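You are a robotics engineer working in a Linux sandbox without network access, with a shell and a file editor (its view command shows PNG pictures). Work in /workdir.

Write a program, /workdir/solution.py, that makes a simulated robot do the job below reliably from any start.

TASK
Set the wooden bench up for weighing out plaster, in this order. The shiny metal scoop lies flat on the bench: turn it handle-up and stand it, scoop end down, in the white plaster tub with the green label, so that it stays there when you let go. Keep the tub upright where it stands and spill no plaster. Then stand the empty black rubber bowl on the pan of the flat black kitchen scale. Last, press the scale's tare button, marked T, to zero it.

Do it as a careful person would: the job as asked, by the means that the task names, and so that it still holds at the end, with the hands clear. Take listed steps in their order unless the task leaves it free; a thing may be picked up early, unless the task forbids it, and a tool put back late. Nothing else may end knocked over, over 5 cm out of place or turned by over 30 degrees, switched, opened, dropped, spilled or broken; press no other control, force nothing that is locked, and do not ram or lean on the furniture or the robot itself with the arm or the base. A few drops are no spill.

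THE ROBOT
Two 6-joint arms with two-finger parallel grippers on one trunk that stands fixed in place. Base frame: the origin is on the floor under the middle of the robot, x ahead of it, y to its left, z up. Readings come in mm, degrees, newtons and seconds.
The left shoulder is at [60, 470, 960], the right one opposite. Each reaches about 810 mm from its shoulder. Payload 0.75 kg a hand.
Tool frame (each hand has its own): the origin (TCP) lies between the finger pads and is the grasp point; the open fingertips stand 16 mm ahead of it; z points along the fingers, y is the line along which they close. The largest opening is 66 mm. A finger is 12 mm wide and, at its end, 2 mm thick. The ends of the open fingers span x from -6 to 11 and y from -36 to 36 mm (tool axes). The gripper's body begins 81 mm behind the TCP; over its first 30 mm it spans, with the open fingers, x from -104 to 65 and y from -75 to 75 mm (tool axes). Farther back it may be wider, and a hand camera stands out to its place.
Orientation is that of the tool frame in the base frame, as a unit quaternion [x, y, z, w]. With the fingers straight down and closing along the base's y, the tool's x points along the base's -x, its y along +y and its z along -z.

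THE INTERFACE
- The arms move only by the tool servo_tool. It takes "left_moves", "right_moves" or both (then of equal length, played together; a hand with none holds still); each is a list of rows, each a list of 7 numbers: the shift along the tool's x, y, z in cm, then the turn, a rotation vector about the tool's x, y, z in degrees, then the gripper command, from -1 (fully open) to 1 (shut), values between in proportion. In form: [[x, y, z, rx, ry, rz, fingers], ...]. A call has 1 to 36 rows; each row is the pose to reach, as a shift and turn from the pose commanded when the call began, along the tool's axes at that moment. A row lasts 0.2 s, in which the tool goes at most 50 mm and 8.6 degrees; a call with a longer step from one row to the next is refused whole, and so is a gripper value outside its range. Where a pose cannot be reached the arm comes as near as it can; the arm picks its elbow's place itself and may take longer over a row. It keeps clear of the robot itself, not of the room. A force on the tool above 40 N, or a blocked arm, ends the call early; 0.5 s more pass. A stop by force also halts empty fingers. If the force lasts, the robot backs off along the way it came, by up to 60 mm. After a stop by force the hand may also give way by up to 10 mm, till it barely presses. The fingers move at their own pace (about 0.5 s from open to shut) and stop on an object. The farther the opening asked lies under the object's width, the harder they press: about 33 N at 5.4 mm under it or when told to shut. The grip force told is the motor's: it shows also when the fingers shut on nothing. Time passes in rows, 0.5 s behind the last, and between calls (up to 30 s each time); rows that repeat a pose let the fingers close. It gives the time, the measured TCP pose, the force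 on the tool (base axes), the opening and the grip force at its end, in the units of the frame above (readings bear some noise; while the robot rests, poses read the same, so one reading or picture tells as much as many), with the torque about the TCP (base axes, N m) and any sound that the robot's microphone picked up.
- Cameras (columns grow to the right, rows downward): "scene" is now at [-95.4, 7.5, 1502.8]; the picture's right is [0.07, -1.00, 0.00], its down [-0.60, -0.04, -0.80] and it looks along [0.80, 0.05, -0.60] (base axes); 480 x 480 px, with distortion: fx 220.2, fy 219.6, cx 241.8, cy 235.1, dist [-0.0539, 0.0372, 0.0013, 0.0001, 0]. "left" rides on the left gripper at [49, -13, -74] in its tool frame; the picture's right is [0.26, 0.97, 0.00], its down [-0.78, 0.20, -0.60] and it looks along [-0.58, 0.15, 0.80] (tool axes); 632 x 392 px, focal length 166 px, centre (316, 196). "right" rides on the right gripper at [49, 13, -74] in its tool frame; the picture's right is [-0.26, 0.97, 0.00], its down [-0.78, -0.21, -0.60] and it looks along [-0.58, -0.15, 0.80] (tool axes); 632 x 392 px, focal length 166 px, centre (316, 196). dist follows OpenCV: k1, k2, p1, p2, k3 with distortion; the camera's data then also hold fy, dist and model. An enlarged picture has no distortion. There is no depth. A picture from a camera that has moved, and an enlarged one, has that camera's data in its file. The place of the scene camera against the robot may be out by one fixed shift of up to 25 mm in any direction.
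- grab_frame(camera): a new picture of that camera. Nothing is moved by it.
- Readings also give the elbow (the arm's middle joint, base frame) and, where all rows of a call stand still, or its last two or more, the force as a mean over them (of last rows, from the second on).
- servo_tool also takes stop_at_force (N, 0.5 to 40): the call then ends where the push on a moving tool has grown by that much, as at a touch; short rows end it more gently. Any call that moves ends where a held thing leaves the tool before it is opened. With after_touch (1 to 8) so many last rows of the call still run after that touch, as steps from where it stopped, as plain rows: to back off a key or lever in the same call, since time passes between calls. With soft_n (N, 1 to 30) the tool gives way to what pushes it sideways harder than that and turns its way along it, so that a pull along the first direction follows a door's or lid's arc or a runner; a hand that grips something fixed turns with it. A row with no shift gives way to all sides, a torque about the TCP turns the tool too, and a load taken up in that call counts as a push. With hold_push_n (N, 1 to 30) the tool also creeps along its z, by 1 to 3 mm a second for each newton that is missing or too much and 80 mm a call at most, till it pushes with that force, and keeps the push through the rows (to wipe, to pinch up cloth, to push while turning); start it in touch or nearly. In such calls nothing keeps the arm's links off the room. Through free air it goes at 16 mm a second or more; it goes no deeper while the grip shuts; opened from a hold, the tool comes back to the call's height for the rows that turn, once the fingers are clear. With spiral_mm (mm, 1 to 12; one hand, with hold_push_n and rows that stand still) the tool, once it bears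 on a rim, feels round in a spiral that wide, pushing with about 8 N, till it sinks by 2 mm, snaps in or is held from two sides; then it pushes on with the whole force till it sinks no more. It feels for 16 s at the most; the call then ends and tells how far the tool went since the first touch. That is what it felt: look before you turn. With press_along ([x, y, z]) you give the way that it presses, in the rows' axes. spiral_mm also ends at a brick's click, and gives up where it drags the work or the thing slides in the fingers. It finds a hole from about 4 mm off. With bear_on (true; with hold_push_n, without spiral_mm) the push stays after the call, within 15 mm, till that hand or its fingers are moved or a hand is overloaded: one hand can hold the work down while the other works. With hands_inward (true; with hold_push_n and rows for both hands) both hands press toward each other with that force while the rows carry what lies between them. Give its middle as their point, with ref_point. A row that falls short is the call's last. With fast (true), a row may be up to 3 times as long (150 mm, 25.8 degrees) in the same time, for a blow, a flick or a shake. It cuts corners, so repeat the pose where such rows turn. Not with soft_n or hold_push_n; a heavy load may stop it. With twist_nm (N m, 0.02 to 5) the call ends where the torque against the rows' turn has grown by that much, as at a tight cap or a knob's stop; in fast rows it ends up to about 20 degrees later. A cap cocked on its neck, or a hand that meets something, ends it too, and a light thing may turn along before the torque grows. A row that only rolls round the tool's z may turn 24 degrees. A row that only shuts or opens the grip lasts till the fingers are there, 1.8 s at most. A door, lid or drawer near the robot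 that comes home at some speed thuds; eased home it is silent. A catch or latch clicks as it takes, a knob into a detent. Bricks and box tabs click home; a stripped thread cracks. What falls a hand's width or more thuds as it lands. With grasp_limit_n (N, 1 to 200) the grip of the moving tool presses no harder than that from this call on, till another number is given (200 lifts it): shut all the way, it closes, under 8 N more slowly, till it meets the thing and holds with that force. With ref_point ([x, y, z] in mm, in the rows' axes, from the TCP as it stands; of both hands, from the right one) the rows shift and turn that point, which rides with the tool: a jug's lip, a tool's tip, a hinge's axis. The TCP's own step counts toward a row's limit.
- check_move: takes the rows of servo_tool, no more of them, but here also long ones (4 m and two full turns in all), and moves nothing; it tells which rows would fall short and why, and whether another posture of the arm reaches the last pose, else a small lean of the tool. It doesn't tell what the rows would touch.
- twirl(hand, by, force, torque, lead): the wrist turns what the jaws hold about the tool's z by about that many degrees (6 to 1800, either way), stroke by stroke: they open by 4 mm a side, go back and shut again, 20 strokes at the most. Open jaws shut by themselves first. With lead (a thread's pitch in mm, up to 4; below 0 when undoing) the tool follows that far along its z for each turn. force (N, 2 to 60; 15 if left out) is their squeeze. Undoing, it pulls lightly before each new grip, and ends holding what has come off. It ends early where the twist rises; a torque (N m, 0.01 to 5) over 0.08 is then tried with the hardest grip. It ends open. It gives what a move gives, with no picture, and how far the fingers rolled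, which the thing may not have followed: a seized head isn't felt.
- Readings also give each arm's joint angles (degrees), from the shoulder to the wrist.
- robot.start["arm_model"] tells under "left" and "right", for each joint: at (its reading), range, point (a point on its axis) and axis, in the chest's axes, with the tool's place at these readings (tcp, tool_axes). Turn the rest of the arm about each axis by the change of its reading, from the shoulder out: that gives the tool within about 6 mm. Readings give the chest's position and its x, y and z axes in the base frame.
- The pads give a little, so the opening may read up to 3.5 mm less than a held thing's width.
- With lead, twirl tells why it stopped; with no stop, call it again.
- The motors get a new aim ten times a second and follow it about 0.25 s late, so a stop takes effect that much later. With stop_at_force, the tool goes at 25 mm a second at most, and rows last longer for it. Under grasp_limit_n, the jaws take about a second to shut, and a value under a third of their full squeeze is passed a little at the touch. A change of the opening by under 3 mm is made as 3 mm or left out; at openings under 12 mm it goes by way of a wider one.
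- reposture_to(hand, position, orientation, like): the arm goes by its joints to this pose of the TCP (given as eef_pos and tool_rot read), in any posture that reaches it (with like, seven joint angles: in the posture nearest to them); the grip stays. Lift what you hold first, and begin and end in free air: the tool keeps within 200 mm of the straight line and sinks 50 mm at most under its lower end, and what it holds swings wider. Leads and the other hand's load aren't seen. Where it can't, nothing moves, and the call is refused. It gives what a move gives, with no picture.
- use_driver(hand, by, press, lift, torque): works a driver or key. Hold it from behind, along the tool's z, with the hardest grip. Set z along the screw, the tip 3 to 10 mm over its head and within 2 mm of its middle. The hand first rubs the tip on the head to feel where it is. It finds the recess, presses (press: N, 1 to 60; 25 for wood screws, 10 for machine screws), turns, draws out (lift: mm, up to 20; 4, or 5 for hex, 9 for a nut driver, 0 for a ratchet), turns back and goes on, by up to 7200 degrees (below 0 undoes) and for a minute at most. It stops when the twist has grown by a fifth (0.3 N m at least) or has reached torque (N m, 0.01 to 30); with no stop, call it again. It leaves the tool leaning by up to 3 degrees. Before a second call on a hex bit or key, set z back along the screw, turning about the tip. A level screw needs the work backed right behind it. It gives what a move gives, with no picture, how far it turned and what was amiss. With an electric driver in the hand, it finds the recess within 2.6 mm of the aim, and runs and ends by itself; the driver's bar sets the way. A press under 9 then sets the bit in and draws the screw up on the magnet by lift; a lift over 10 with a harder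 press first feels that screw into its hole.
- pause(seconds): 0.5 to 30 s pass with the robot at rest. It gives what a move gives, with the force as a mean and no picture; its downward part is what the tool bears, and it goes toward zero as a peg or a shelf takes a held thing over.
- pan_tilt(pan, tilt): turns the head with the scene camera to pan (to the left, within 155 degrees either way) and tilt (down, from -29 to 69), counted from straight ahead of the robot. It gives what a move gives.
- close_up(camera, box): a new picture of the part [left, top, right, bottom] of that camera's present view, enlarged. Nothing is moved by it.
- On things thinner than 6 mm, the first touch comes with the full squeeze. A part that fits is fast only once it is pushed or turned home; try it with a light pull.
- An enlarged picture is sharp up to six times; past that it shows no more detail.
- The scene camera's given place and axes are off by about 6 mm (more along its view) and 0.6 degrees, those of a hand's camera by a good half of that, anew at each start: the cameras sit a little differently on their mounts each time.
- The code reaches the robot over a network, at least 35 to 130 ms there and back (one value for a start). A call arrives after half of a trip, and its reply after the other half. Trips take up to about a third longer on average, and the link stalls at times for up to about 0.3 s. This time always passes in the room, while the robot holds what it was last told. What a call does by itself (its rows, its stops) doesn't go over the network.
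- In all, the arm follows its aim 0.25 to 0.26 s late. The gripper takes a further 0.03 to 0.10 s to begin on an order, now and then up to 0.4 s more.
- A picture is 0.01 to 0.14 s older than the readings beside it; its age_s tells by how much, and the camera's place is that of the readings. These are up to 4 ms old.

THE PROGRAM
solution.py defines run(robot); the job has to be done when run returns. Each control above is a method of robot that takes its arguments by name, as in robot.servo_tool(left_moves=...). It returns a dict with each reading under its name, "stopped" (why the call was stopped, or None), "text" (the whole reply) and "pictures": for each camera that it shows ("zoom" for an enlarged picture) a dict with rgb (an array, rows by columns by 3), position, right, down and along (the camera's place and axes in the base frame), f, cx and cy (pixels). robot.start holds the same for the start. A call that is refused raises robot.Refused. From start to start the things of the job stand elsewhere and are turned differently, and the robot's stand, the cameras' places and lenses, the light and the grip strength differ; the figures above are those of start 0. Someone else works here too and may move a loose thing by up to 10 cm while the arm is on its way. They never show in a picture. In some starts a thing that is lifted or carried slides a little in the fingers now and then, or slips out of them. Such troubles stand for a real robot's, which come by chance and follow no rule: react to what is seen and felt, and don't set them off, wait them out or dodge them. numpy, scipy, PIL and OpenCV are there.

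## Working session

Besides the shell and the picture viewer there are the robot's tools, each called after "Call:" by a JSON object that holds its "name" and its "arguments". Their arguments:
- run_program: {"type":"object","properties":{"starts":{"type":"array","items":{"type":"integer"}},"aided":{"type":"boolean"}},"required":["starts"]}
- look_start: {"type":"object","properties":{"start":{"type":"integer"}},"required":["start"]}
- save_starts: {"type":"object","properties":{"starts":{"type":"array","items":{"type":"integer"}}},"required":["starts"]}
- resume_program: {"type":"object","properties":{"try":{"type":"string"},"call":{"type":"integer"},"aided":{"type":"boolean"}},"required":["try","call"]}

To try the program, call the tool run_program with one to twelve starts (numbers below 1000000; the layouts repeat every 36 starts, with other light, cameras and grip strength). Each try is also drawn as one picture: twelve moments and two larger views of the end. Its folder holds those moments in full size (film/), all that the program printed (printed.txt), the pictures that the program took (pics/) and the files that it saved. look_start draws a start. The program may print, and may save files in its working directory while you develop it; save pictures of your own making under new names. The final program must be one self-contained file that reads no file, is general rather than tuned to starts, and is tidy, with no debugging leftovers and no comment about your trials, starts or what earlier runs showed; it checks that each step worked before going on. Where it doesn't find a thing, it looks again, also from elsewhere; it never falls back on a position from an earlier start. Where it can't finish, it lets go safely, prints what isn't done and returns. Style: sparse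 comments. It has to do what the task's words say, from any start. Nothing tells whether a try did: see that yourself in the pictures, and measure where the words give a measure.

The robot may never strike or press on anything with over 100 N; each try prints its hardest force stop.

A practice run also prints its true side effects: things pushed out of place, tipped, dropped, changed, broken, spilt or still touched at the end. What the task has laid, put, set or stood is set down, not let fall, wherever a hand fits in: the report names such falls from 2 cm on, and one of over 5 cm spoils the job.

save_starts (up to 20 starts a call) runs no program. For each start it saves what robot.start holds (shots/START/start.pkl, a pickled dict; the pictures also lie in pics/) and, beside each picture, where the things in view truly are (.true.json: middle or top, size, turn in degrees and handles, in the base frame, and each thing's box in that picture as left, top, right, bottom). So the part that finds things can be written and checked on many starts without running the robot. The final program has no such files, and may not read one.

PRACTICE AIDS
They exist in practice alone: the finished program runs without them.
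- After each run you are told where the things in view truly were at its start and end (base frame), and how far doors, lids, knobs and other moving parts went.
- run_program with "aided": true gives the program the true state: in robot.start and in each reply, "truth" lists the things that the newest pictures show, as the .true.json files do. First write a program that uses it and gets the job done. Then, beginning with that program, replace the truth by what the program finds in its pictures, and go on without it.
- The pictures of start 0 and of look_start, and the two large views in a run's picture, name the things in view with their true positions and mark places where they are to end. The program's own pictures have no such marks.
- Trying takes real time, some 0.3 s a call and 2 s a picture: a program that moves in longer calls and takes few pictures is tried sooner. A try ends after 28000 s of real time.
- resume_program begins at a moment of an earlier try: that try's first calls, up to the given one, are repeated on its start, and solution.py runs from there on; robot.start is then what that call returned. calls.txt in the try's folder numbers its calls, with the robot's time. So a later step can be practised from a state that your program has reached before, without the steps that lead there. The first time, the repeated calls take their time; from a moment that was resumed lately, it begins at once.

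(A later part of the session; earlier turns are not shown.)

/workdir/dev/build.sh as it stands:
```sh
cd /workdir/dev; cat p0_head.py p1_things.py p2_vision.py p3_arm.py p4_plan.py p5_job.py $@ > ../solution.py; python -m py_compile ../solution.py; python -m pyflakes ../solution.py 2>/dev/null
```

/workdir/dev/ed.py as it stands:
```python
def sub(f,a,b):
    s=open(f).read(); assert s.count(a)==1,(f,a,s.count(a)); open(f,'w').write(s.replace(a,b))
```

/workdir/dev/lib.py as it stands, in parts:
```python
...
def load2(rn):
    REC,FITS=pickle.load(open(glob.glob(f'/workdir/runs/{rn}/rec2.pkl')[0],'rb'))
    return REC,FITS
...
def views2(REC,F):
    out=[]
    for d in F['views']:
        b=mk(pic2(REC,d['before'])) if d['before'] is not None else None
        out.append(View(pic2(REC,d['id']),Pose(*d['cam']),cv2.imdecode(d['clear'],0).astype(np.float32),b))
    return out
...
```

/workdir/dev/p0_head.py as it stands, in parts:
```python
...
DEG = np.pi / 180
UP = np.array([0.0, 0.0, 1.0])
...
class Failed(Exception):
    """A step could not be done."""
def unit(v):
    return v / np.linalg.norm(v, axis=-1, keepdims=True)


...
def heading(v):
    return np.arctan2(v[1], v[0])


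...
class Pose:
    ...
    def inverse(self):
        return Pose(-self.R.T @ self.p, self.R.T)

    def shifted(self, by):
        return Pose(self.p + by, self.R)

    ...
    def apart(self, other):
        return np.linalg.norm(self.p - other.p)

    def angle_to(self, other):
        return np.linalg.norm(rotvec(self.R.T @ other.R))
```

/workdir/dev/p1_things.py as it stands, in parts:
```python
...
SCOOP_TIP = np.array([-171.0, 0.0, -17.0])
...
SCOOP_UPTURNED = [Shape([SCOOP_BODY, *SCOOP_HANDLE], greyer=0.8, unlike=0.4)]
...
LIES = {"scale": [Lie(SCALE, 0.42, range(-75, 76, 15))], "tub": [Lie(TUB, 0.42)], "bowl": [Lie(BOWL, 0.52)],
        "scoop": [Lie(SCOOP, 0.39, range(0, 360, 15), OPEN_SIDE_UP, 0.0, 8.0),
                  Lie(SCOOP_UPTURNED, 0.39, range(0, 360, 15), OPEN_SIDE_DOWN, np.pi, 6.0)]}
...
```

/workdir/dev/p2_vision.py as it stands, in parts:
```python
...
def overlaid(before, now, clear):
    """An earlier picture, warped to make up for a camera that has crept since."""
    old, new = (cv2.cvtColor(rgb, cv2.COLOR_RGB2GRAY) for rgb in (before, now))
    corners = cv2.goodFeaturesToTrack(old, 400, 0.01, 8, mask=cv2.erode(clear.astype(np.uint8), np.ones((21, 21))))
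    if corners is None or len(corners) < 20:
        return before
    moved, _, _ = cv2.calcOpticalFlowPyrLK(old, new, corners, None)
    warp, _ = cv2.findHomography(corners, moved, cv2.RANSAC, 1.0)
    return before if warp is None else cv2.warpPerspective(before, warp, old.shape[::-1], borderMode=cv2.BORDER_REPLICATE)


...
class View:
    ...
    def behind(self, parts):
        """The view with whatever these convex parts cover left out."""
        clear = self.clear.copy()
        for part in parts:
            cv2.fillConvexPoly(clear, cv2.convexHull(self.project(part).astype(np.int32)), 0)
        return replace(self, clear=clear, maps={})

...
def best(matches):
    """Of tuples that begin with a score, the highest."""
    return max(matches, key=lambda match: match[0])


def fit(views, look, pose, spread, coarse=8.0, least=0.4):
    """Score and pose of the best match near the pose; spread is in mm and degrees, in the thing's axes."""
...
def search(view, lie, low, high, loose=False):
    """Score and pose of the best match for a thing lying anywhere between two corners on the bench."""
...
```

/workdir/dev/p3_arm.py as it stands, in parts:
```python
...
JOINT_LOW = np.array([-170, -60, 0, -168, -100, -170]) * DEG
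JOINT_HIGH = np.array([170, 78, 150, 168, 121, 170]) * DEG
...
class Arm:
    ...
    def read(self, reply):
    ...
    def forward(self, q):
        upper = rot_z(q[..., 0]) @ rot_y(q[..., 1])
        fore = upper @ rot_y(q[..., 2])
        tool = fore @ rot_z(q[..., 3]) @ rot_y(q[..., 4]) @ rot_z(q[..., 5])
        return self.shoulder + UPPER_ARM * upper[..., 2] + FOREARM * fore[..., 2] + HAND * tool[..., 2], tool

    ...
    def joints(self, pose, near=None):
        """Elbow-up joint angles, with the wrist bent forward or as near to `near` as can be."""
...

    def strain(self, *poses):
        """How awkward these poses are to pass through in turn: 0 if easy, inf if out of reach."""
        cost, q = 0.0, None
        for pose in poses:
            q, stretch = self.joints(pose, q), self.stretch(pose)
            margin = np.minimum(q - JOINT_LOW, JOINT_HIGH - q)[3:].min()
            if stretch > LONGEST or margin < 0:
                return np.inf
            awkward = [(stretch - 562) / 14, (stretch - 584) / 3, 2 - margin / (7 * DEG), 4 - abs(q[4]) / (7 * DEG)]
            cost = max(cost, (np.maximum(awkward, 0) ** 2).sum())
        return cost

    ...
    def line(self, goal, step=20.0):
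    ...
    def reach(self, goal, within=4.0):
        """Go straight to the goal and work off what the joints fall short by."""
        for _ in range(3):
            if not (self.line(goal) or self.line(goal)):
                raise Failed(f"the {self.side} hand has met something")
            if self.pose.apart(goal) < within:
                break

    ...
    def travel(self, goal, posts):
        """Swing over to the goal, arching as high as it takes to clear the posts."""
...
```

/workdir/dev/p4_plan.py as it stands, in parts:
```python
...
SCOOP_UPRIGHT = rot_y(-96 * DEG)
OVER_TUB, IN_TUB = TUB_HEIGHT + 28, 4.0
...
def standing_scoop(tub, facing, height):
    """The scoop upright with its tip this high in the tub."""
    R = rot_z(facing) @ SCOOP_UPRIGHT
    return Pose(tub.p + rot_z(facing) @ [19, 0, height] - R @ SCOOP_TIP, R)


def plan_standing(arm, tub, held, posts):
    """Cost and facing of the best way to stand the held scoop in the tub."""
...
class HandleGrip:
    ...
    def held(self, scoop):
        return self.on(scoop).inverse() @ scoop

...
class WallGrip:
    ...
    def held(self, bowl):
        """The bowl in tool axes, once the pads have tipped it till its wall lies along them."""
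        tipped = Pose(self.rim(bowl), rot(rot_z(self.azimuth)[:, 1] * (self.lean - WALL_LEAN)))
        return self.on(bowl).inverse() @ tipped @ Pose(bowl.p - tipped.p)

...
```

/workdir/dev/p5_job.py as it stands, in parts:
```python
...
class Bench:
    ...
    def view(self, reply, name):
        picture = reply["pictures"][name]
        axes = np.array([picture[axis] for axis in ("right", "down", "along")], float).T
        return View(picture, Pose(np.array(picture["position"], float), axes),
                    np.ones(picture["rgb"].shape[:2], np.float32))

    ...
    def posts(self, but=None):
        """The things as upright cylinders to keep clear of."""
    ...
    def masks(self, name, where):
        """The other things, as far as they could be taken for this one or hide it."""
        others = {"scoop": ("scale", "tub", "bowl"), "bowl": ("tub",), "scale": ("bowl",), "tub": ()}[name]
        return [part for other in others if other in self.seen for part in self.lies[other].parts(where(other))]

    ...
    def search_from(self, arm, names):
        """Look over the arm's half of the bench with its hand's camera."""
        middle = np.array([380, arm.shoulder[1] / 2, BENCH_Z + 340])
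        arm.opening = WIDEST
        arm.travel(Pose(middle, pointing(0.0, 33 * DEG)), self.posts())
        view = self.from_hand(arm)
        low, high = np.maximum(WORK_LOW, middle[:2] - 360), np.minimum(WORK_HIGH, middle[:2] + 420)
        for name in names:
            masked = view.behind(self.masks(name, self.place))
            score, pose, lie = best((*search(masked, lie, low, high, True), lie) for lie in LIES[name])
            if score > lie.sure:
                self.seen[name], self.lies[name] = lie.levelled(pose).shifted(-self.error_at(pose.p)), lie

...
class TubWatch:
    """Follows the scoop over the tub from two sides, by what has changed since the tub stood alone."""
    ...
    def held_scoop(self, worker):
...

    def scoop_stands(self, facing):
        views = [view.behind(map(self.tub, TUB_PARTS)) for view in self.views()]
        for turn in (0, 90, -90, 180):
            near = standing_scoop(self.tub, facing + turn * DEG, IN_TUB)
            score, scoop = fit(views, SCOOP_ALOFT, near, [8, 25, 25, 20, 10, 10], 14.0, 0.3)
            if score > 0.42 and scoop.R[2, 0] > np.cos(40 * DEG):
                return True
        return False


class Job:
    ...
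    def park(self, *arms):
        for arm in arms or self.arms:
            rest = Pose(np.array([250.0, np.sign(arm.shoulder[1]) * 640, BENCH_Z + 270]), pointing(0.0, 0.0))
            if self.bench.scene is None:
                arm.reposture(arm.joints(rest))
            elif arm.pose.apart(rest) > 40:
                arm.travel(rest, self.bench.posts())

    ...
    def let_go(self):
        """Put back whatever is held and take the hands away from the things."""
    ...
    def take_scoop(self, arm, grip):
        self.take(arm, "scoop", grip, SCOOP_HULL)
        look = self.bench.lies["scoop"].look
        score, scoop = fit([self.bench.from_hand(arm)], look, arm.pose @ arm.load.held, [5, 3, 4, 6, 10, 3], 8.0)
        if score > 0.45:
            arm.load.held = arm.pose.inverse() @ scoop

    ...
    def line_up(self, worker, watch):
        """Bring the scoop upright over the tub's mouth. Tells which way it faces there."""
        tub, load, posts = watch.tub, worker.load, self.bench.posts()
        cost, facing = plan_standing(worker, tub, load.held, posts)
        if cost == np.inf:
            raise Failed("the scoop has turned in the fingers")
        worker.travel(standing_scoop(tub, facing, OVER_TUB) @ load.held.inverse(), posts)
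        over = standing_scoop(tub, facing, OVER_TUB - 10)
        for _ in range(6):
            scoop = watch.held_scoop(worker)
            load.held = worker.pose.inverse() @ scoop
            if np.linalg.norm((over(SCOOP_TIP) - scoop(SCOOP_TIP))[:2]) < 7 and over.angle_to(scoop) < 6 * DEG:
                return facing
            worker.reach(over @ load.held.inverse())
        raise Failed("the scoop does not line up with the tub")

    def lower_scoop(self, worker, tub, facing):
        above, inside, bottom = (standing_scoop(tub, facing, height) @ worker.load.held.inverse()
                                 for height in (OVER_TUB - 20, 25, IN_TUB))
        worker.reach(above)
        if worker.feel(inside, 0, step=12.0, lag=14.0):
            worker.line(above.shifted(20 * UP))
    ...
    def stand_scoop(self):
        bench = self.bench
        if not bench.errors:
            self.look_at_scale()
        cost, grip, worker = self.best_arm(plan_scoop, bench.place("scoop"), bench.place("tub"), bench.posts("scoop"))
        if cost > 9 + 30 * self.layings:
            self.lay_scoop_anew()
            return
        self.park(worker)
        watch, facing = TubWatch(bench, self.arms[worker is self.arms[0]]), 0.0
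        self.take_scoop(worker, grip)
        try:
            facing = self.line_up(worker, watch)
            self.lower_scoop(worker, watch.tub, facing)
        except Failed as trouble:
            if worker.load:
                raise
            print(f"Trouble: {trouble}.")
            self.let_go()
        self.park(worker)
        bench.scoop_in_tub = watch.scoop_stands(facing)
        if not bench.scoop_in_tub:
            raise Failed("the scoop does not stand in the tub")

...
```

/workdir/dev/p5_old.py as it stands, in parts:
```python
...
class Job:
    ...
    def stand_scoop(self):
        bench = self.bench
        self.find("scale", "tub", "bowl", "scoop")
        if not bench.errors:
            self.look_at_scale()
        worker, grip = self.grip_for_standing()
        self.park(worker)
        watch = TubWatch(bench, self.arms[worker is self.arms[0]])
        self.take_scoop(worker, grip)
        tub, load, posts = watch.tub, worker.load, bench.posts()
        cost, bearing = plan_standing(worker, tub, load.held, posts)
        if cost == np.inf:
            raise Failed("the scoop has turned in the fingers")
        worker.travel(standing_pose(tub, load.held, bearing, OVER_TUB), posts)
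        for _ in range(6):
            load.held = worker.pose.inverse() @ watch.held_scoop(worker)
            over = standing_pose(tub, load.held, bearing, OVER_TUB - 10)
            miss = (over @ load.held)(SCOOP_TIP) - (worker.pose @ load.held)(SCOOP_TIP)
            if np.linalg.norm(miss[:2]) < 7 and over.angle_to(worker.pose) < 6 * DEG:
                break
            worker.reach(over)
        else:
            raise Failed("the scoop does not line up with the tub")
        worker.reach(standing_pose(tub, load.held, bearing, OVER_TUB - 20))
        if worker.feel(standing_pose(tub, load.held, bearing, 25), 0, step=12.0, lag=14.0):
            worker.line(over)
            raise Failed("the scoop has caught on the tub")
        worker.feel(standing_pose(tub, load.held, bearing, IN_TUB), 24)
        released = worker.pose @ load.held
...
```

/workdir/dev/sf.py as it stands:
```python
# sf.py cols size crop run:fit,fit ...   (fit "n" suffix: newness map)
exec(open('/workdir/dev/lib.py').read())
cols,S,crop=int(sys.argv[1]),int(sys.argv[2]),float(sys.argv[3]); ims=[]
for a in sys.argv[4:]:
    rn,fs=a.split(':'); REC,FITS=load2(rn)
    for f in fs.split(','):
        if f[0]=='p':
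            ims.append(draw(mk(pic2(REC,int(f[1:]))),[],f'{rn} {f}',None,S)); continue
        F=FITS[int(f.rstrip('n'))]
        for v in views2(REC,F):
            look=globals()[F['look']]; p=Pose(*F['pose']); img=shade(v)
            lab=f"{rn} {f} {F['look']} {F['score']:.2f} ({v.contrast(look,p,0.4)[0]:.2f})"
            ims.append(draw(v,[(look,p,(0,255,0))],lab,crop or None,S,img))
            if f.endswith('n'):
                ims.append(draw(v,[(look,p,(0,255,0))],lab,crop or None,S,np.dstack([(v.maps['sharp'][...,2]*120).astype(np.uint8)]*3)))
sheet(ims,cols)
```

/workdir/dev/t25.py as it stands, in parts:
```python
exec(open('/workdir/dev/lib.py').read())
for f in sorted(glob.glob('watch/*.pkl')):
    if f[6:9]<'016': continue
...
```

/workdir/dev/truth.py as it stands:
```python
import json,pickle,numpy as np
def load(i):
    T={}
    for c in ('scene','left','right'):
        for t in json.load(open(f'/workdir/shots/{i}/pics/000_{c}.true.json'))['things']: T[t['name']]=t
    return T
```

```bash
cd /workdir/dev; export OMP_NUM_THREADS=1 OPENBLAS_NUM_THREADS=1; cat > t26.py <<'E'
# background-free check of the standing scoop, scene view only
exec(open('/workdir/dev/lib.py').read())
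files=[f for f in sorted(glob.glob('watch/*.pkl')) if f[6:9]>='014'][int(sys.argv[1])::2]
for f in files:
    REC,FS=pickle.load(open(f,'rb'))
    for F in FS:
        if F['tag'][0]!='s' or not F['bg']: continue
        v=views2(REC,F)[0]; b=replace(v,picture=v.before.picture,before=None,maps={}); v=replace(v,before=None)
        prior=Pose(*F['prior']); facing=heading((prior.R@SCOOP_UPRIGHT.T)[:,0])
        tub=Pose(np.zeros(3)); tub=Pose(prior.p-standing_scoop(tub,facing,IN_TUB).p)
        out=[]
        for w in (v,b):
            ss=[]
            for turn in (0,90,-90,180):
                near=standing_scoop(tub,facing+turn*DEG,IN_TUB)
                s,p=fit([w],SCOOP_UPTURNED,near,[8,25,25,20,10,10],10.0,0.2)
                ss.append(round(float(s),2) if p.R[2,0]>np.cos(40*DEG) else 0)
            out.append(ss)
        print(f[6:-4].ljust(12),round(F['score'],2),*out,flush=True)
E
(python t26.py 0 > /tmp/a0.txt &  python t26.py 1 > /tmp/a1.txt; wait); sort /tmp/a0.txt /tmp/a1.txt
```

```text
014_start11  0.64 [0.26, 0.1, 0.26, 0.17] [0.21, 0.11, 0.22, 0.14]
014_start28  0.73 [0.44, 0.44, 0.1, 0.13] [0.12, 0.11, 0.14, 0.15]
016_start15  0.59 [0.48, 0.48, 0.48, 0.47] [0.36, 0.37, 0.37, 0.37]
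016_start31  0.15 [0.42, 0.42, 0.43, 0.43] [0.43, 0.42, 0.42, 0.43]
016_start31  0.16 [0.42, 0.42, 0.42, 0.43] [0.42, 0.43, 0.43, 0.44]
016_start32  0.79 [0.51, 0.19, 0.2, 0.18] [0.26, 0.18, 0.18, 0.18]
016_start5   0.72 [0.48, 0.47, 0.48, 0.48] [0.26, 0.24, 0.21, 0.24]
027_start36  0.66 [0.48, 0.46, 0.43, 0.48] [0.42, 0.4, 0.39, 0.42]
027_start38  0.65 [0.31, 0.39, 0.34, 0.34] [0.31, 0.31, 0.32, 0.3]
027_start39  0.67 [0.36, 0.36, 0.35, 0.14] [0.18, 0.32, 0.16, 0.27]
027_start40  0.71 [0.34, 0.42, 0.25, 0.33] [0.32, 0.33, 0.29, 0.35]
027_start44  0.59 [0.57, 0.57, 0.27, 0.57] [0.27, 0.23, 0.21, 0.26]
027_start45  0.52 [0.41, 0.27, 0.22, 0.19] [0.19, 0.27, 0.2, 0.22]
027_start46  0.58 [0.7, 0.7, 0.18, 0.19] [0.23, 0.26, 0.18, 0.19]
027_start49  0.8 [0.31, 0.31, 0.31, 0.11] [0.33, 0.34, 0.11, 0.11]
027_start52  0.57 [0.47, 0.48, 0.47, 0.46] [0.19, 0.25, 0.22, 0.24]
027_start53  0.75 [0.54, 0.53, 0.53, 0.35] [0.28, 0.27, 0.29, 0.32]
027_start55  0.81 [0.47, 0.27, 0.32, 0.34] [0.29, 0.29, 0.32, 0.35]
027_start56  0.71 [0.34, 0.36, 0.36, 0.36] [0.38, 0.38, 0.35, 0.36]
031_start73  0.72 [0.48, 0.48, 0.28, 0.32] [0.3, 0.31, 0.3, 0.31]
031_start78  0.77 [0.43, 0.39, 0.41, 0.45] [0.36, 0.32, 0.32, 0.34]
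031_start79  0.19 [0.09, 0.31, 0.19, 0.17] [0.18, 0.2, 0.21, 0.19]
031_start79  0.75 [0.51, 0.2, 0.21, 0.22] [0.22, 0.2, 0.18, 0.24]
031_start84  0.77 [0.38, 0.41, 0.39, 0.41] [0.33, 0.32, 0.3, 0.32]
031_start86  0.74 [0.45, 0.45, 0.28, 0.45] [0.21, 0.24, 0.16, 0.18]
031_start90  0.75 [0.32, 0.39, 0.32, 0.34] [0.31, 0.29, 0.29, 0.29]
031_start93  0.77 [0.53, 0.54, 0.29, 0.33] [0.28, 0.26, 0.27, 0.29]
031_start94  0.36 [0.47, 0.23, 0.21, 0.21] [0.19, 0.23, 0.16, 0.19]
031_start95  0.38 [0.49, 0.49, 0.24, 0.44] [0.23, 0.26, 0.22, 0.25]
031_start96  0.72 [0.48, 0.48, 0.48, 0.34] [0.3, 0.23, 0.27, 0.25]
031_start98  0.42 [0.5, 0.5, 0.5, 0.51] [0.25, 0.3, 0.3, 0.28]
031_start99  0.6 [0.55, 0.5, 0.61, 0.6] [0.27, 0.36, 0.2, 0.35]
```

```bash
cd /workdir/dev; export OMP_NUM_THREADS=1 OPENBLAS_NUM_THREADS=1; for r in 031_start94 031_start95; do echo $r; awk '/scoop_stands/{f=1} f' ../runs/$r/log.txt | grep -E "fit .*(scoop)" | grep -v scoop_stands | sed -e 's/  */ /g' -e 's/<[a-z_:<]*//' | cut -c1-90 | head -14; done;  python - <<'E'
exec(open('/workdir/dev/lib.py').read())
for rn in ('031_start94','031_start95'):
    REC,FITS=load2(rn)
    print([(k,F['look'][:7],round(float(F['score']),2),F['tag'][:22]) for k,F in enumerate(FITS[:140]) if k>58 and F['look'] in('SCOOP','SCOOP_UPTURNED') and F['score']>0.37])
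E
```

```text
031_start94
 fit 84 search_scene:scoop SCOOP 0.35 [ 751.8 -543.9 905. ] d [-3.4 1.2 0. ] [ 8.2 -0. -3.
 fit 85 search_scene:scoop SCOOP_UPTURNED 0.26 [ 794.6 -542.4 894. ] d [39.4 2.7 0. ] [1.2
 fit 102 close_look:scoop SCOOP_UPTURNED 0.49 [659. -69.6 898.2] d [22.3 49.9 4.2] [ -3.2 
 fit 103 close_look:scoop SCOOP_UPTURNED 0.18 [ 638.1 -102.9 895.1] d [ 1.5 16.7 1.1] [-0.
 fit 108 close_look:scoop SCOOP_UPTURNED 0.28 [660.2 -60.6 892.5] d [ 1.2 9. -1.5] [-1. -0
 fit 109 close_look:scoop SCOOP_UPTURNED 0.26 [657.1 -60.8 893.6] d [-1.8 8.8 -0.4] [ 0.7 
 fit 137 search_scene:scoop SCOOP 0.35 [ 751.7 -543.8 905. ] d [-3.4 1.1 0. ] [ 8.3 0. -3.
 fit 138 search_scene:scoop SCOOP_UPTURNED 0.27 [ 794.9 -541.8 894. ] d [39.8 3.1 0. ] [0.
 fit 155 close_look:scoop SCOOP_UPTURNED 0.49 [659.1 -70.9 903.6] d [23.3 48.3 9.6] [ 2.5 
 fit 156 close_look:scoop SCOOP_UPTURNED 0.23 [ 619.6 -100. 893. ] d [-16.1 19.2 -1. ] [ 0
 fit 161 close_look:scoop SCOOP_UPTURNED 0.31 [663.8 -48.8 891.7] d [ 4.7 22.1 -2.3] [ 4.5
 fit 162 close_look:scoop SCOOP_UPTURNED 0.28 [658.6 -49.4 892.4] d [-0.5 21.5 -1.6] [ 0. 
 fit 190 search_scene:scoop SCOOP 0.35 [ 751.8 -543.7 905. ] d [-3.3 1. 0. ] [ 8.3 -0. -3.
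 fit 191 search_scene:scoop SCOOP_UPTURNED 0.26 [ 794.9 -542.3 894. ] d [39.8 2.5 0. ] [0.
031_start95
 fit 66 search_scene:scoop SCOOP 0.31 [ 753.9 -404.2 905. ] d [-4.2 -1.4 0. ] [ 9.1 0. -2.
 fit 67 search_scene:scoop SCOOP_UPTURNED 0.26 [ 804.1 -408. 894. ] d [46. -5.2 0. ] [ 2.7
 fit 76 close_look:scoop SCOOP_UPTURNED 0.1 [644.9 -68.8 894.1] d [-24.2 5.7 0.1] [-0.1 -0
 fit 77 close_look:scoop SCOOP_UPTURNED 0.09 [674.3 -75.3 898.8] d [ 5.2 -0.8 4.8] [-0.4 -
 fit 105 search_scene:scoop SCOOP 0.31 [ 753.5 -399.9 905. ] d [-4.3 -1.6 0. ] [10. 0. -2.
 fit 106 search_scene:scoop SCOOP_UPTURNED 0.25 [ 803.6 -404.4 894. ] d [45.9 -6.1 0. ] [ 
 fit 115 close_look:scoop SCOOP_UPTURNED 0.08 [649.2 -66.2 893.3] d [-20.2 8.5 -0.7] [-0.1
 fit 116 close_look:scoop SCOOP_UPTURNED 0.1 [675.1 -74.1 898.3] d [5.6 0.6 4.3] [-1.1 -0.
 fit 144 search_scene:scoop SCOOP 0.31 [ 753.3 -400.2 905. ] d [-4.7 -0.8 0. ] [10.2 0. -2
 fit 145 search_scene:scoop SCOOP_UPTURNED 0.25 [ 803.4 -405.2 894. ] d [45.5 -5.8 0. ] [ 
 fit 154 close_look:scoop SCOOP_UPTURNED 0.11 [643.9 -68.7 894.2] d [-25.3 6.1 0.2] [ 0.4 
 fit 155 close_look:scoop SCOOP_UPTURNED 0.1 [676.3 -75.3 897.7] d [ 7.1 -0.5 3.7] [-0.3 -
 fit 183 search_scene:scoop SCOOP 0.31 [ 760.8 -425.6 905. ] d [-0.2 2. 0. ] [ 7.5 0. -0.3
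 fit 184 search_scene:scoop SCOOP_UPTURNED 0.26 [ 805.4 -417.2 894. ] d [44.4 10.4 0. ] [1
[(94, 'SCOOP', 0.38, 'search<search_from:sco'), (95, 'SCOOP', 0.37, 'search<search_from:sco'), (99, 'SCOOP_U', 0.46, 'search<search_from:sco'), (102, 'SCOOP_U', 0.49, 'close_look:scoop<take:')]
[(68, 'SCOOP', 0.42, 'search<search_from:sco'), (72, 'SCOOP_U', 0.44, 'search<search_from:sco'), (107, 'SCOOP', 0.42, 'search<search_from:sco'), (111, 'SCOOP_U', 0.43, 'search<search_from:sco')]
```

```bash
cd /workdir/dev; export OMP_NUM_THREADS=1 OPENBLAS_NUM_THREADS=1; python sf.py 3 330 0 031_start94:99,102,84 031_start95:68,72,66
```

```text
(no output)
```

View /workdir/m.png

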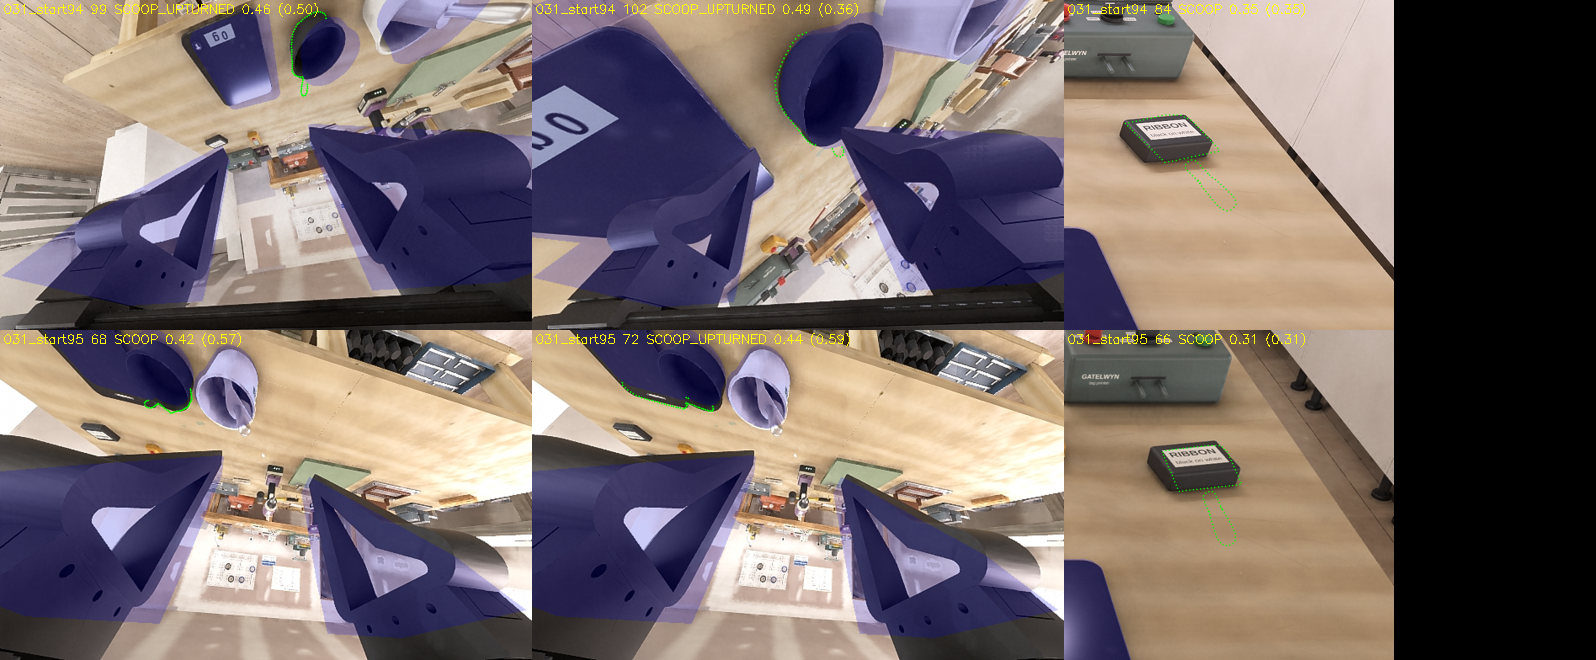

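```bash
cd /workdir/dev; export OMP_NUM_THREADS=1 OPENBLAS_NUM_THREADS=1; python - <<'E'
from ed import sub
sub('p5_job.py','''        tub, load, posts = watch.tub, worker.load, self.bench.posts()
        cost, facing = plan_standing(worker, tub, load.held, posts)
        if cost == np.inf:
            raise Failed("the scoop has turned in the fingers")
        worker.travel(standing_scoop(tub, facing, OVER_TUB) @ load.held.inverse(), posts)
        over = standing_scoop(tub, facing, OVER_TUB - 10)
        for _ in range(6):
            scoop = watch.held_scoop(worker)
            load.held = worker.pose.inverse() @ scoop
            if np.linalg.norm((over(SCOOP_TIP) - scoop(SCOOP_TIP))[:2]) < 7 and over.angle_to(scoop) < 6 * DEG:
                return facing
            worker.reach(over @ load.held.inverse())
        raise Failed("the scoop does not line up with the tub")
''','''        tub, load, posts = watch.tub, worker.load, self.bench.posts()
        taken_at, over, planned = load.held.inverse().p[0], None, None
        for _ in range(7):
            if planned and planned.angle_to(load.held) < 12 * DEG and worker.can_reach(over @ load.held.inverse()):
                worker.reach(over @ load.held.inverse())
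            else:
                cost, facing = plan_standing(worker, tub, load.held, posts)
                if cost == np.inf:
                    raise Failed("the scoop has turned in the fingers")
                over, planned = standing_scoop(tub, facing, OVER_TUB - 8), load.held
                worker.travel(over.shifted(8 * UP) @ load.held.inverse(), posts)
            scoop = watch.held_scoop(worker)
            # The tip shows faintly at times, but a hanging scoop cannot rise in the grip.
            scoop = scoop.shifted(min(0, scoop.inverse()(worker.pose.p)[0] - taken_at + 12) * scoop.R[:, 0])
            load.held = worker.pose.inverse() @ scoop
            if np.linalg.norm((over(SCOOP_TIP) - scoop(SCOOP_TIP))[:2]) < 7 and over.angle_to(scoop) < 6 * DEG:
                return facing
        raise Failed("the scoop does not line up with the tub")
''')
sub('p3_arm.py','''    def strain(self, *poses):''','''    def can_reach(self, pose):
        nearest = self.forward(np.clip(self.joints(pose, self.q), JOINT_LOW, JOINT_HIGH))
        return Pose(*nearest).apart(pose) < 3 and Pose(*nearest).angle_to(pose) < 5 * DEG

    def strain(self, *poses):''')
sub('p3_arm.py','''        for _ in range(3):
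            if not (self.line(goal) or self.line(goal)):''','''        if not self.can_reach(goal):
            raise Failed(f"the {self.side} hand cannot reach that far")
        for _ in range(3):
            if not (self.line(goal) or self.line(goal)):''')
sub('p5_job.py','''    def scoop_stands(self, facing):
        views''','''    def scoop_stands(self, facing, sure):
        views''')
sub('p5_job.py','if score > 0.42 and scoop.R[2, 0]','if score > sure and scoop.R[2, 0]')
sub('p5_job.py','''        watch, facing = TubWatch(bench, self.arms[worker is self.arms[0]]), 0.0
        self.take_scoop(worker, grip)
        try:
            facing = self.line_up(worker, watch)
            self.lower_scoop(worker, watch.tub, facing)
        except Failed as trouble:
            if worker.load:
                raise
            print(f"Trouble: {trouble}.")
            self.let_go()
        self.park(worker)
        bench.scoop_in_tub = watch.scoop_stands(facing)
''','''        watch = TubWatch(bench, self.arms[worker is self.arms[0]])
        self.take_scoop(worker, grip)
        try:
            facing, sure = self.line_up(worker, watch), 0.28
            self.lower_scoop(worker, watch.tub, facing)
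        except Failed as trouble:
            if worker.load:
                raise
            print(f"Trouble: {trouble}.")
            self.let_go()
            facing, sure = 0.0, 0.45  # it may yet have slipped into the tub
        self.park(worker)
        bench.scoop_in_tub = watch.scoop_stands(facing, sure)
''')
sub('p5_job.py','''            masked = view.behind(self.masks(name, self.place))
            score, pose, lie = best((*search(masked, lie, low, high, True), lie) for lie in LIES[name])
            if score > lie.sure:''','''            masked = view.behind(part + 18 * unit(part - part.mean(0)) for part in self.masks(name, self.place))
            score, pose, lie = best((*search(masked, lie, low, high, True), lie) for lie in LIES[name])
            if score > lie.sure + 0.05:''')
E
cat x4.py; sed -n 1,12p t_plan.py
```

```text
_run = run
def run(robot):
    r = robot.pause(seconds=0.5)
    robot.start = dict(r, arm_model={s: {'point': [0, [60, y, 0]]} for s, y in (('left', 470), ('right', -470))}); robot.start['chest position'] = [0, 0, 960]
    init = Job.__init__
    def init2(self, robot):
        init(self, robot); self.bench.scoop_in_tub = True
    Job.__init__ = init2
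    cost = WallGrip.cost
    WallGrip.cost = lambda g, *a: cost(g, *a) + (0 if JOB.settings or abs(g.lean / DEG - LEAN) < 1 else np.inf)
    down = Job.put_down
    def put_down(self, arm, place):
        self.robot.grab_frame(camera='scene'); t = TRUTH['rubber bowl']; b = arm.pose @ arm.load.held
        print('held: true', t['centre'], t['tilt'], 'model', b([0, 0, 30]), round(np.arccos(b.R[2, 2]) / DEG), 'w', arm.width, 'aim', place.p)
        down(self, arm, place)
        self.robot.grab_frame(camera='scene'); print('put', TRUTH['rubber bowl']['centre'])
    Job.put_down = put_down
    Job.tare = lambda self: sys.exit()
    try: _run(robot)
    except SystemExit: pass
LEAN = 55
exec(open('/workdir/dev/lib.py').read())
from truth import load
class Rb: pass
np.set_printoptions(precision=0,suppress=True)
for i in range(int(sys.argv[1]),36,2):
    r=Rb(); r.start=pickle.load(open(f'../shots/{i}/start.pkl','rb'))
    L=Arm(r,'left'); R=Arm(r,'right'); T=load(i)
    sc,tub,bowl,scale=[tpose(T,n) for n in ('scoop','tub','bowl','scale')]
    pt=(*tub.p[:2],63,981); pb=(*bowl.p[:2],63,940); ps=(*scale.p[:2],120,900); P=[pt,pb,ps]
    t0=time.time()
    c,g=plan_scoop(L,sc,tub,P); o=f'{i} scoop {c:.1f} '
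    far=lambda g,sc:f'a{g.pitch/DEG:.0f} b{g.lean/DEG:.0f} s{L.stretch(g.on(sc)):.0f}'
```

```bash
cd /workdir/dev; python - <<'E'
from ed import sub
sub('p3_arm.py','''        nearest = self.forward(np.clip(self.joints(pose, self.q), JOINT_LOW, JOINT_HIGH))
        return Pose(*nearest).apart(pose) < 3 and Pose(*nearest).angle_to(pose) < 5 * DEG
''','''        nearest = Pose(*self.forward(np.clip(self.joints(pose, self.q), JOINT_LOW, JOINT_HIGH)))
        return nearest.apart(pose) < 8 and nearest.angle_to(pose) < 5 * DEG
''')
sub('p2_vision.py','''    return before if warp is None else cv2.warpPerspective(before, warp, old.shape[::-1], borderMode=cv2.BORDER_REPLICATE)
''','''    if warp is None:
        return before
    return cv2.warpPerspective(before, warp, old.shape[::-1], borderMode=cv2.BORDER_REPLICATE)
''')
E
sh build.sh spy.py
```

```text
(no output)
```

Call:
{"name": "run_program", "arguments": {"starts": [93,94,95,101,102,103,105,106,107,97], "aided": true}}

```text
start 93: the program ran to its end; ended at 187 s after 113 calls; force stops 0; side effects: none; picture: runs/032_start93/film.png
truly, at the start (base frame, mm): flour scoop middle [531.0, 319.0, 901.0], turned 81.0 degrees; plaster tub middle [622.0, 106.0, 930.0], turned 20.0 degrees; rubber bowl middle [679.0, -93.0, 910.0], turned 11.0 degrees; kitchen scale pan top [634.0, -280.0, 898.0], turned -90.0 degrees; kitchen scale middle [616.0, -280.0, 889.0], turned -90.0 degrees
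truly, at the end (base frame, mm): flour scoop middle [596.0, 118.0, 983.0], turned 146.0 degrees; plaster tub middle [622.0, 106.0, 930.0], turned 20.0 degrees; rubber bowl middle [632.0, -270.0, 928.0], turned -44.0 degrees; kitchen scale tare button middle [530.0, -335.0, 899.0], slid to -0.0 (shut 0.0, open 2.0)
truly, parts that move: kitchen scale tare button slides from 0 (shut) to 2 (open) mm: -0 at the start, -0 to 2 on the way, -0 at the end; cordless driver chuck turns from 0 (shut) to 360 (open) degrees: -0 at the start, -0 to -0 on the way, -0 at the end; cordless driver trigger slides from 0 (shut) to 8 (open) mm: -0 at the start, -0 to -0 on the way, -0 at the end; cordless driver direction switch turns from 0 (shut) to 90 (open) degrees: 0 at the start, 0 to 0 on the way, 0 at the end; laser measure key slides from 0 (shut) to 4 (open) mm: -0 at the start, -0 to -0 on the way, -0 at the end
Done.
calls 113 pics 38 clock 166.8 cpu 23

start 94: the program ran to its end; ended at 236 s after 133 calls; force stops 0; side effects: none; picture: runs/032_start94/film.png
truly, at the start (base frame, mm): flour scoop middle [661.0, 253.0, 901.0], turned -168.0 degrees; plaster tub middle [525.0, 95.0, 930.0], turned -105.0 degrees; rubber bowl middle [563.0, -74.0, 910.0], turned 147.0 degrees; kitchen scale pan top [578.0, -280.0, 898.0], turned -90.0 degrees; kitchen scale tare button middle [474.0, -335.0, 899.0], slid to -0.0 (shut 0.0, open 2.0); kitchen scale middle [560.0, -280.0, 889.0], turned -90.0 degrees
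truly, at the end (base frame, mm): flour scoop middle [512.0, 123.0, 986.0], turned 115.0 degrees; plaster tub middle [525.0, 95.0, 930.0], turned -105.0 degrees; rubber bowl middle [568.0, -281.0, 928.0], turned 170.0 degrees; kitchen scale tare button middle [474.0, -335.0, 899.0], slid to -0.0 (shut 0.0, open 2.0)
truly, parts that move: kitchen scale tare button slides from 0 (shut) to 2 (open) mm: -0 at the start, -0 to 1.5 on the way, -0 at the end; laser measure key slides from 0 (shut) to 4 (open) mm: -0 at the start, -0 to -0 on the way, -0 at the end; cordless driver chuck turns from 0 (shut) to 360 (open) degrees: -0 at the start, -0 to -0 on the way, -0 at the end; cordless driver trigger slides from 0 (shut) to 8 (open) mm: -0 at the start, -0 to -0 on the way, -0 at the end; cordless driver direction switch turns from 0 (shut) to 90 (open) degrees: 0 at the start, 0 to 0 on the way, 0 at the end
Trouble: the scoop has moved.
Done.
calls 133 pics 50 clock 219.8 cpu 33

start 95: the program ran to its end; ended at 261 s after 153 calls; force stops 0; side effects: none; picture: runs/032_start95/film.png
truly, at the start (base frame, mm): flour scoop middle [657.0, 302.0, 901.0], turned 172.0 degrees; plaster tub middle [532.0, 143.0, 930.0], turned 160.0 degrees; rubber bowl middle [556.0, -20.0, 910.0], turned -2.0 degrees; kitchen scale pan top [578.0, -180.0, 898.0], turned -90.0 degrees; kitchen scale tare button middle [474.0, -235.0, 899.0], slid to -0.0 (shut 0.0, open 2.0); kitchen scale middle [560.0, -180.0, 889.0], turned -90.0 degrees
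truly, at the end (base frame, mm): flour scoop middle [511.0, 164.0, 987.0], turned 121.0 degrees; plaster tub middle [532.0, 143.0, 930.0], turned 160.0 degrees; rubber bowl middle [570.0, -179.0, 928.0], turned 28.0 degrees; kitchen scale tare button middle [474.0, -235.0, 899.0], slid to -0.0 (shut 0.0, open 2.0)
truly, parts that move: kitchen scale tare button slides from 0 (shut) to 2 (open) mm: -0 at the start, -0 to 1.8 on the way, -0 at the end; laser measure key slides from 0 (shut) to 4 (open) mm: -0 at the start, -0 to -0 on the way, -0 at the end; cordless driver chuck turns from 0 (shut) to 360 (open) degrees: -0 at the start, -0 to -0 on the way, -0 at the end; cordless driver trigger slides from 0 (shut) to 8 (open) mm: -0 at the start, -0 to -0 on the way, -0 at the end; cordless driver direction switch turns from 0 (shut) to 90 (open) degrees: 0 at the start, 0 to 0 on the way, 0 at the end
   NOTE 31 travel<line_up<stand_scoop ['stopped in row 6 (left hand): the held thing left the tool; the commanded pose is now the measured one']
Trouble: the left hand has lost its hold.
Trouble: the scoop does not stand in the tub.
Done.
calls 153 pics 52 clock 240.5 cpu 34

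start 101: the program ran to its end; ended at 273 s after 146 calls; force stops 0; side effects: none; picture: runs/032_start101/film.png
truly, at the start (base frame, mm): flour scoop middle [572.0, 360.0, 901.0], turned 76.0 degrees; plaster tub middle [595.0, 106.0, 930.0], turned 171.0 degrees; rubber bowl middle [608.0, -84.0, 910.0], turned 88.0 degrees; kitchen scale pan top [578.0, -280.0, 898.0], turned -90.0 degrees; kitchen scale middle [560.0, -280.0, 889.0], turned -90.0 degrees
truly, at the end (base frame, mm): flour scoop middle [573.0, 127.0, 984.0], turned 140.0 degrees; plaster tub middle [595.0, 106.0, 930.0], turned 171.0 degrees; rubber bowl middle [584.0, -280.0, 928.0], turned 47.0 degrees; kitchen scale tare button middle [474.0, -335.0, 899.0], slid to -0.0 (shut 0.0, open 2.0)
truly, parts that move: kitchen scale tare button slides from 0 (shut) to 2 (open) mm: -0 at the start, -0 to 1.6 on the way, -0 at the end; laser measure key slides from 0 (shut) to 4 (open) mm: -0 at the start, -0 to -0 on the way, -0 at the end; cordless driver chuck turns from 0 (shut) to 360 (open) degrees: -0 at the start, -0 to -0 on the way, -0 at the end; cordless driver trigger slides from 0 (shut) to 8 (open) mm: -0 at the start, -0 to -0 on the way, -0 at the end; cordless driver direction switch turns from 0 (shut) to 90 (open) degrees: 0 at the start, 0 to 0 on the way, 0 at the end
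Trouble: the scoop has turned in the fingers.
Done.
calls 146 pics 52 clock 255.3 cpu 33

start 102: the program ran to its end; ended at 224 s after 137 calls; force stops 0; side effects: none; picture: runs/032_start102/film.png
truly, at the start (base frame, mm): flour scoop middle [532.0, 358.0, 901.0], turned -84.0 degrees; plaster tub middle [526.0, 81.0, 930.0], turned -1.0 degrees; rubber bowl middle [631.0, -87.0, 910.0], turned 80.0 degrees; kitchen scale pan top [578.0, -280.0, 898.0], turned -90.0 degrees; kitchen scale tare button middle [474.0, -335.0, 899.0], slid to -0.0 (shut 0.0, open 2.0); kitchen scale middle [560.0, -280.0, 889.0], turned -90.0 degrees
truly, at the end (base frame, mm): flour scoop middle [515.0, 108.0, 984.0], turned 116.0 degrees; plaster tub middle [526.0, 81.0, 930.0], turned 0.0 degrees; rubber bowl middle [564.0, -281.0, 928.0], turned 53.0 degrees; kitchen scale tare button middle [474.0, -335.0, 899.0], slid to -0.0 (shut 0.0, open 2.0)
truly, parts that move: kitchen scale tare button slides from 0 (shut) to 2 (open) mm: -0 at the start, -0 to 2 on the way, -0 at the end; laser measure key slides from 0 (shut) to 4 (open) mm: -0 at the start, -0 to -0 on the way, -0 at the end; cordless driver chuck turns from 0 (shut) to 360 (open) degrees: -0 at the start, -0 to -0 on the way, -0 at the end; cordless driver trigger slides from 0 (shut) to 8 (open) mm: -0 at the start, -0 to -0 on the way, -0 at the end; third hinge screw slides from 0 (shut) to 10 (open) mm: 0 at the start, 0 to 0 on the way, 0 at the end; cordless driver direction switch turns from 0 (shut) to 90 (open) degrees: 0 at the start, 0 to 0 on the way, 0 at the end; fourth hinge screw slides from 0 (shut) to 10 (open) mm: 0 at the start, 0 to 0 on the way,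 0 at the end
Done.
calls 137 pics 46 clock 205.2 cpu 31

start 103: the program ran to its end; ended at 248 s after 138 calls; force stops 0; side effects: none; picture: runs/032_start103/film.png
truly, at the start (base frame, mm): flour scoop middle [654.0, 398.0, 901.0], turned -78.0 degrees; plaster tub middle [731.0, 159.0, 930.0], turned 0.0 degrees; rubber bowl middle [652.0, -46.0, 910.0], turned -9.0 degrees; kitchen scale pan top [628.0, -230.0, 898.0], turned -90.0 degrees
truly, at the end (base frame, mm): flour scoop middle [704.0, 170.0, 984.0], turned 157.0 degrees; plaster tub middle [731.0, 159.0, 930.0], turned -1.0 degrees; rubber bowl middle [635.0, -227.0, 928.0], turned -49.0 degrees; kitchen scale tare button middle [524.0, -285.0, 899.0], slid to -0.0 (shut 0.0, open 2.0)
truly, parts that move: kitchen scale tare button slides from 0 (shut) to 2 (open) mm: -0 at the start, -0 to 1.6 on the way, -0 at the end; laser measure key slides from 0 (shut) to 4 (open) mm: -0 at the start, -0 to -0 on the way, -0 at the end; cordless driver chuck turns from 0 (shut) to 360 (open) degrees: -0 at the start, -0 to -0 on the way, -0 at the end; fourth hinge screw slides from 0 (shut) to 10 (open) mm: 0 at the start, 0 to 0 on the way, 0 at the end; third hinge screw slides from 0 (shut) to 10 (open) mm: 0 at the start, 0 to 0 on the way, 0 at the end; second hinge screw slides from 0 (shut) to 10 (open) mm: 0 at the start, 0 to 0 on the way, 0 at the end; first hinge screw slides from 0 (shut) to 10 (open) mm: 0 at the start, 0 to 0 on the way, 0 at the end; cordless driver direction switch turns from 0 (shut) to 90 (open) degrees: 0 at the start, 0 to 0 on the way, 0 at the end
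Done.
calls 138 pics 46 clock 228.0 cpu 33

start 105: the program ran to its end; ended at 277 s after 154 calls; force stops 0; side effects: none; picture: runs/032_start105/film.png
truly, at the start (base frame, mm): flour scoop middle [668.0, 281.0, 901.0], turned 130.0 degrees; plaster tub middle [626.0, 71.0, 930.0], turned 68.0 degrees; rubber bowl middle [672.0, -111.0, 910.0], turned 80.0 degrees; kitchen scale pan top [628.0, -280.0, 898.0], turned -90.0 degrees; kitchen scale middle [610.0, -280.0, 889.0], turned -90.0 degrees
truly, at the end (base frame, mm): flour scoop middle [599.0, 84.0, 981.0], turned 148.0 degrees; plaster tub middle [625.0, 72.0, 930.0], turned 67.0 degrees; rubber bowl middle [642.0, -280.0, 928.0], turned 46.0 degrees; kitchen scale pan top [628.0, -280.0, 898.0], turned -90.0 degrees; kitchen scale tare button middle [524.0, -335.0, 899.0], slid to -0.0 (shut 0.0, open 2.0)
truly, parts that move: kitchen scale tare button slides from 0 (shut) to 2 (open) mm: -0 at the start, -0 to 1.5 on the way, -0 at the end; laser measure key slides from 0 (shut) to 4 (open) mm: -0 at the start, -0 to -0 on the way, -0 at the end; cordless driver chuck turns from 0 (shut) to 360 (open) degrees: -0 at the start, -0 to -0 on the way, -0 at the end; cordless driver trigger slides from 0 (shut) to 8 (open) mm: -0 at the start, -0 to -0 on the way, -0 at the end; cordless driver direction switch turns from 0 (shut) to 90 (open) degrees: 0 at the start, 0 to 0 on the way, 0 at the end
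Trouble: the scoop has turned in the fingers.
Done.
calls 154 pics 52 clock 260.2 cpu 32

start 106: the program ran to its end; ended at 247 s after 137 calls; force stops 0; side effects: none; picture: runs/032_start106/film.png
truly, at the start (base frame, mm): flour scoop middle [616.0, 333.0, 901.0], turned -61.0 degrees; plaster tub middle [586.0, 93.0, 930.0], turned 62.0 degrees; rubber bowl middle [606.0, -93.0, 910.0], turned 1.0 degrees; kitchen scale pan top [628.0, -280.0, 898.0], turned -90.0 degrees
truly, at the end (base frame, mm): flour scoop middle [577.0, 122.0, 983.0], turned 106.0 degrees; plaster tub middle [585.0, 93.0, 930.0], turned 63.0 degrees; rubber bowl middle [630.0, -292.0, 928.0], turned 28.0 degrees; kitchen scale pan top [628.0, -280.0, 898.0], turned -90.0 degrees; kitchen scale tare button middle [524.0, -335.0, 899.0], slid to -0.0 (shut 0.0, open 2.0)
truly, parts that move: kitchen scale tare button slides from 0 (shut) to 2 (open) mm: -0 at the start, -0 to 2 on the way, -0 at the end; laser measure key slides from 0 (shut) to 4 (open) mm: -0 at the start, -0 to -0 on the way, -0 at the end; cordless driver chuck turns from 0 (shut) to 360 (open) degrees: -0 at the start, -0 to -0 on the way, -0 at the end; cordless driver trigger slides from 0 (shut) to 8 (open) mm: -0 at the start, -0 to -0 on the way, -0 at the end; fourth hinge screw slides from 0 (shut) to 10 (open) mm: 0 at the start, 0 to 0 on the way, 0 at the end; third hinge screw slides from 0 (shut) to 10 (open) mm: 0 at the start, 0 to 0 on the way, 0 at the end; cordless driver direction switch turns from 0 (shut) to 90 (open) degrees: 0 at the start, 0 to 0 on the way, 0 at the end; second hinge screw slides from 0 (shut) to 10 (open) mm: 0 at the start, 0 to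 0 on the way, 0 at the end
Done.
calls 137 pics 45 clock 226.9 cpu 32

start 107: the program ran to its end; ended at 253 s after 144 calls; force stops 0; side effects: none; picture: runs/032_start107/film.png
truly, at the start (base frame, mm): flour scoop middle [554.0, 262.0, 901.0], turned 4.0 degrees; plaster tub middle [555.0, 137.0, 930.0], turned 3.0 degrees; rubber bowl middle [549.0, -39.0, 910.0], turned 45.0 degrees; kitchen scale pan top [578.0, -230.0, 898.0], turned -90.0 degrees; kitchen scale tare button middle [474.0, -285.0, 899.0], slid to -0.0 (shut 0.0, open 2.0); kitchen scale middle [560.0, -230.0, 889.0], turned -90.0 degrees
truly, at the end (base frame, mm): flour scoop middle [530.0, 153.0, 981.0], turned 148.0 degrees; plaster tub middle [555.0, 137.0, 930.0], turned 3.0 degrees; rubber bowl middle [594.0, -236.0, 928.0], turned 7.0 degrees; kitchen scale tare button middle [474.0, -285.0, 899.0], slid to -0.0 (shut 0.0, open 2.0)
truly, parts that move: kitchen scale tare button slides from 0 (shut) to 2 (open) mm: -0 at the start, -0 to 0.8 on the way, -0 at the end; cordless driver chuck turns from 0 (shut) to 360 (open) degrees: -0 at the start, -0 to -0 on the way, -0 at the end; cordless driver trigger slides from 0 (shut) to 8 (open) mm: -0 at the start, -0 to -0 on the way, -0 at the end; cordless driver direction switch turns from 0 (shut) to 90 (open) degrees: 0 at the start, 0 to 0 on the way, 0 at the end; fourth hinge screw slides from 0 (shut) to 10 (open) mm: 0 at the start, 0 to 0 on the way, 0 at the end; third hinge screw slides from 0 (shut) to 10 (open) mm: 0 at the start, 0 to 0 on the way, 0 at the end; second hinge screw slides from 0 (shut) to 10 (open) mm: 0 at the start, 0 to 0 on the way, 0 at the end; laser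 measure key slides from 0 (shut) to 4 (open) mm: -0 at the start, -0 to -0 on the way, -0 at the end
Done.
calls 144 pics 48 clock 234.6 cpu 34

start 97: the program ran to its end; ended at 244 s after 130 calls; force stops 0; side effects: none; picture: runs/032_start97/film.png
truly, at the start (base frame, mm): flour scoop middle [577.0, 357.0, 901.0], turned 140.0 degrees; plaster tub middle [625.0, 89.0, 930.0], turned 61.0 degrees; rubber bowl middle [556.0, -106.0, 910.0], turned 94.0 degrees; kitchen scale pan top [628.0, -280.0, 898.0], turned -90.0 degrees
truly, at the end (base frame, mm): flour scoop middle [607.0, 113.0, 984.0], turned 121.0 degrees; plaster tub middle [625.0, 89.0, 930.0], turned 61.0 degrees; rubber bowl middle [627.0, -285.0, 928.0], turned 85.0 degrees; kitchen scale tare button middle [524.0, -335.0, 899.0], slid to -0.0 (shut 0.0, open 2.0)
truly, parts that move: kitchen scale tare button slides from 0 (shut) to 2 (open) mm: -0 at the start, -0 to 2 on the way, -0 at the end; laser measure key slides from 0 (shut) to 4 (open) mm: -0 at the start, -0 to -0 on the way, -0 at the end; cordless driver chuck turns from 0 (shut) to 360 (open) degrees: -0 at the start, -0 to -0 on the way, -0 at the end; cordless driver trigger slides from 0 (shut) to 8 (open) mm: -0 at the start, -0 to -0 on the way, -0 at the end; cordless driver direction switch turns from 0 (shut) to 90 (open) degrees: 0 at the start, 0 to 0 on the way, 0 at the end
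Trouble: the scoop has moved.
Done.
calls 130 pics 46 clock 221.0 cpu 31
```

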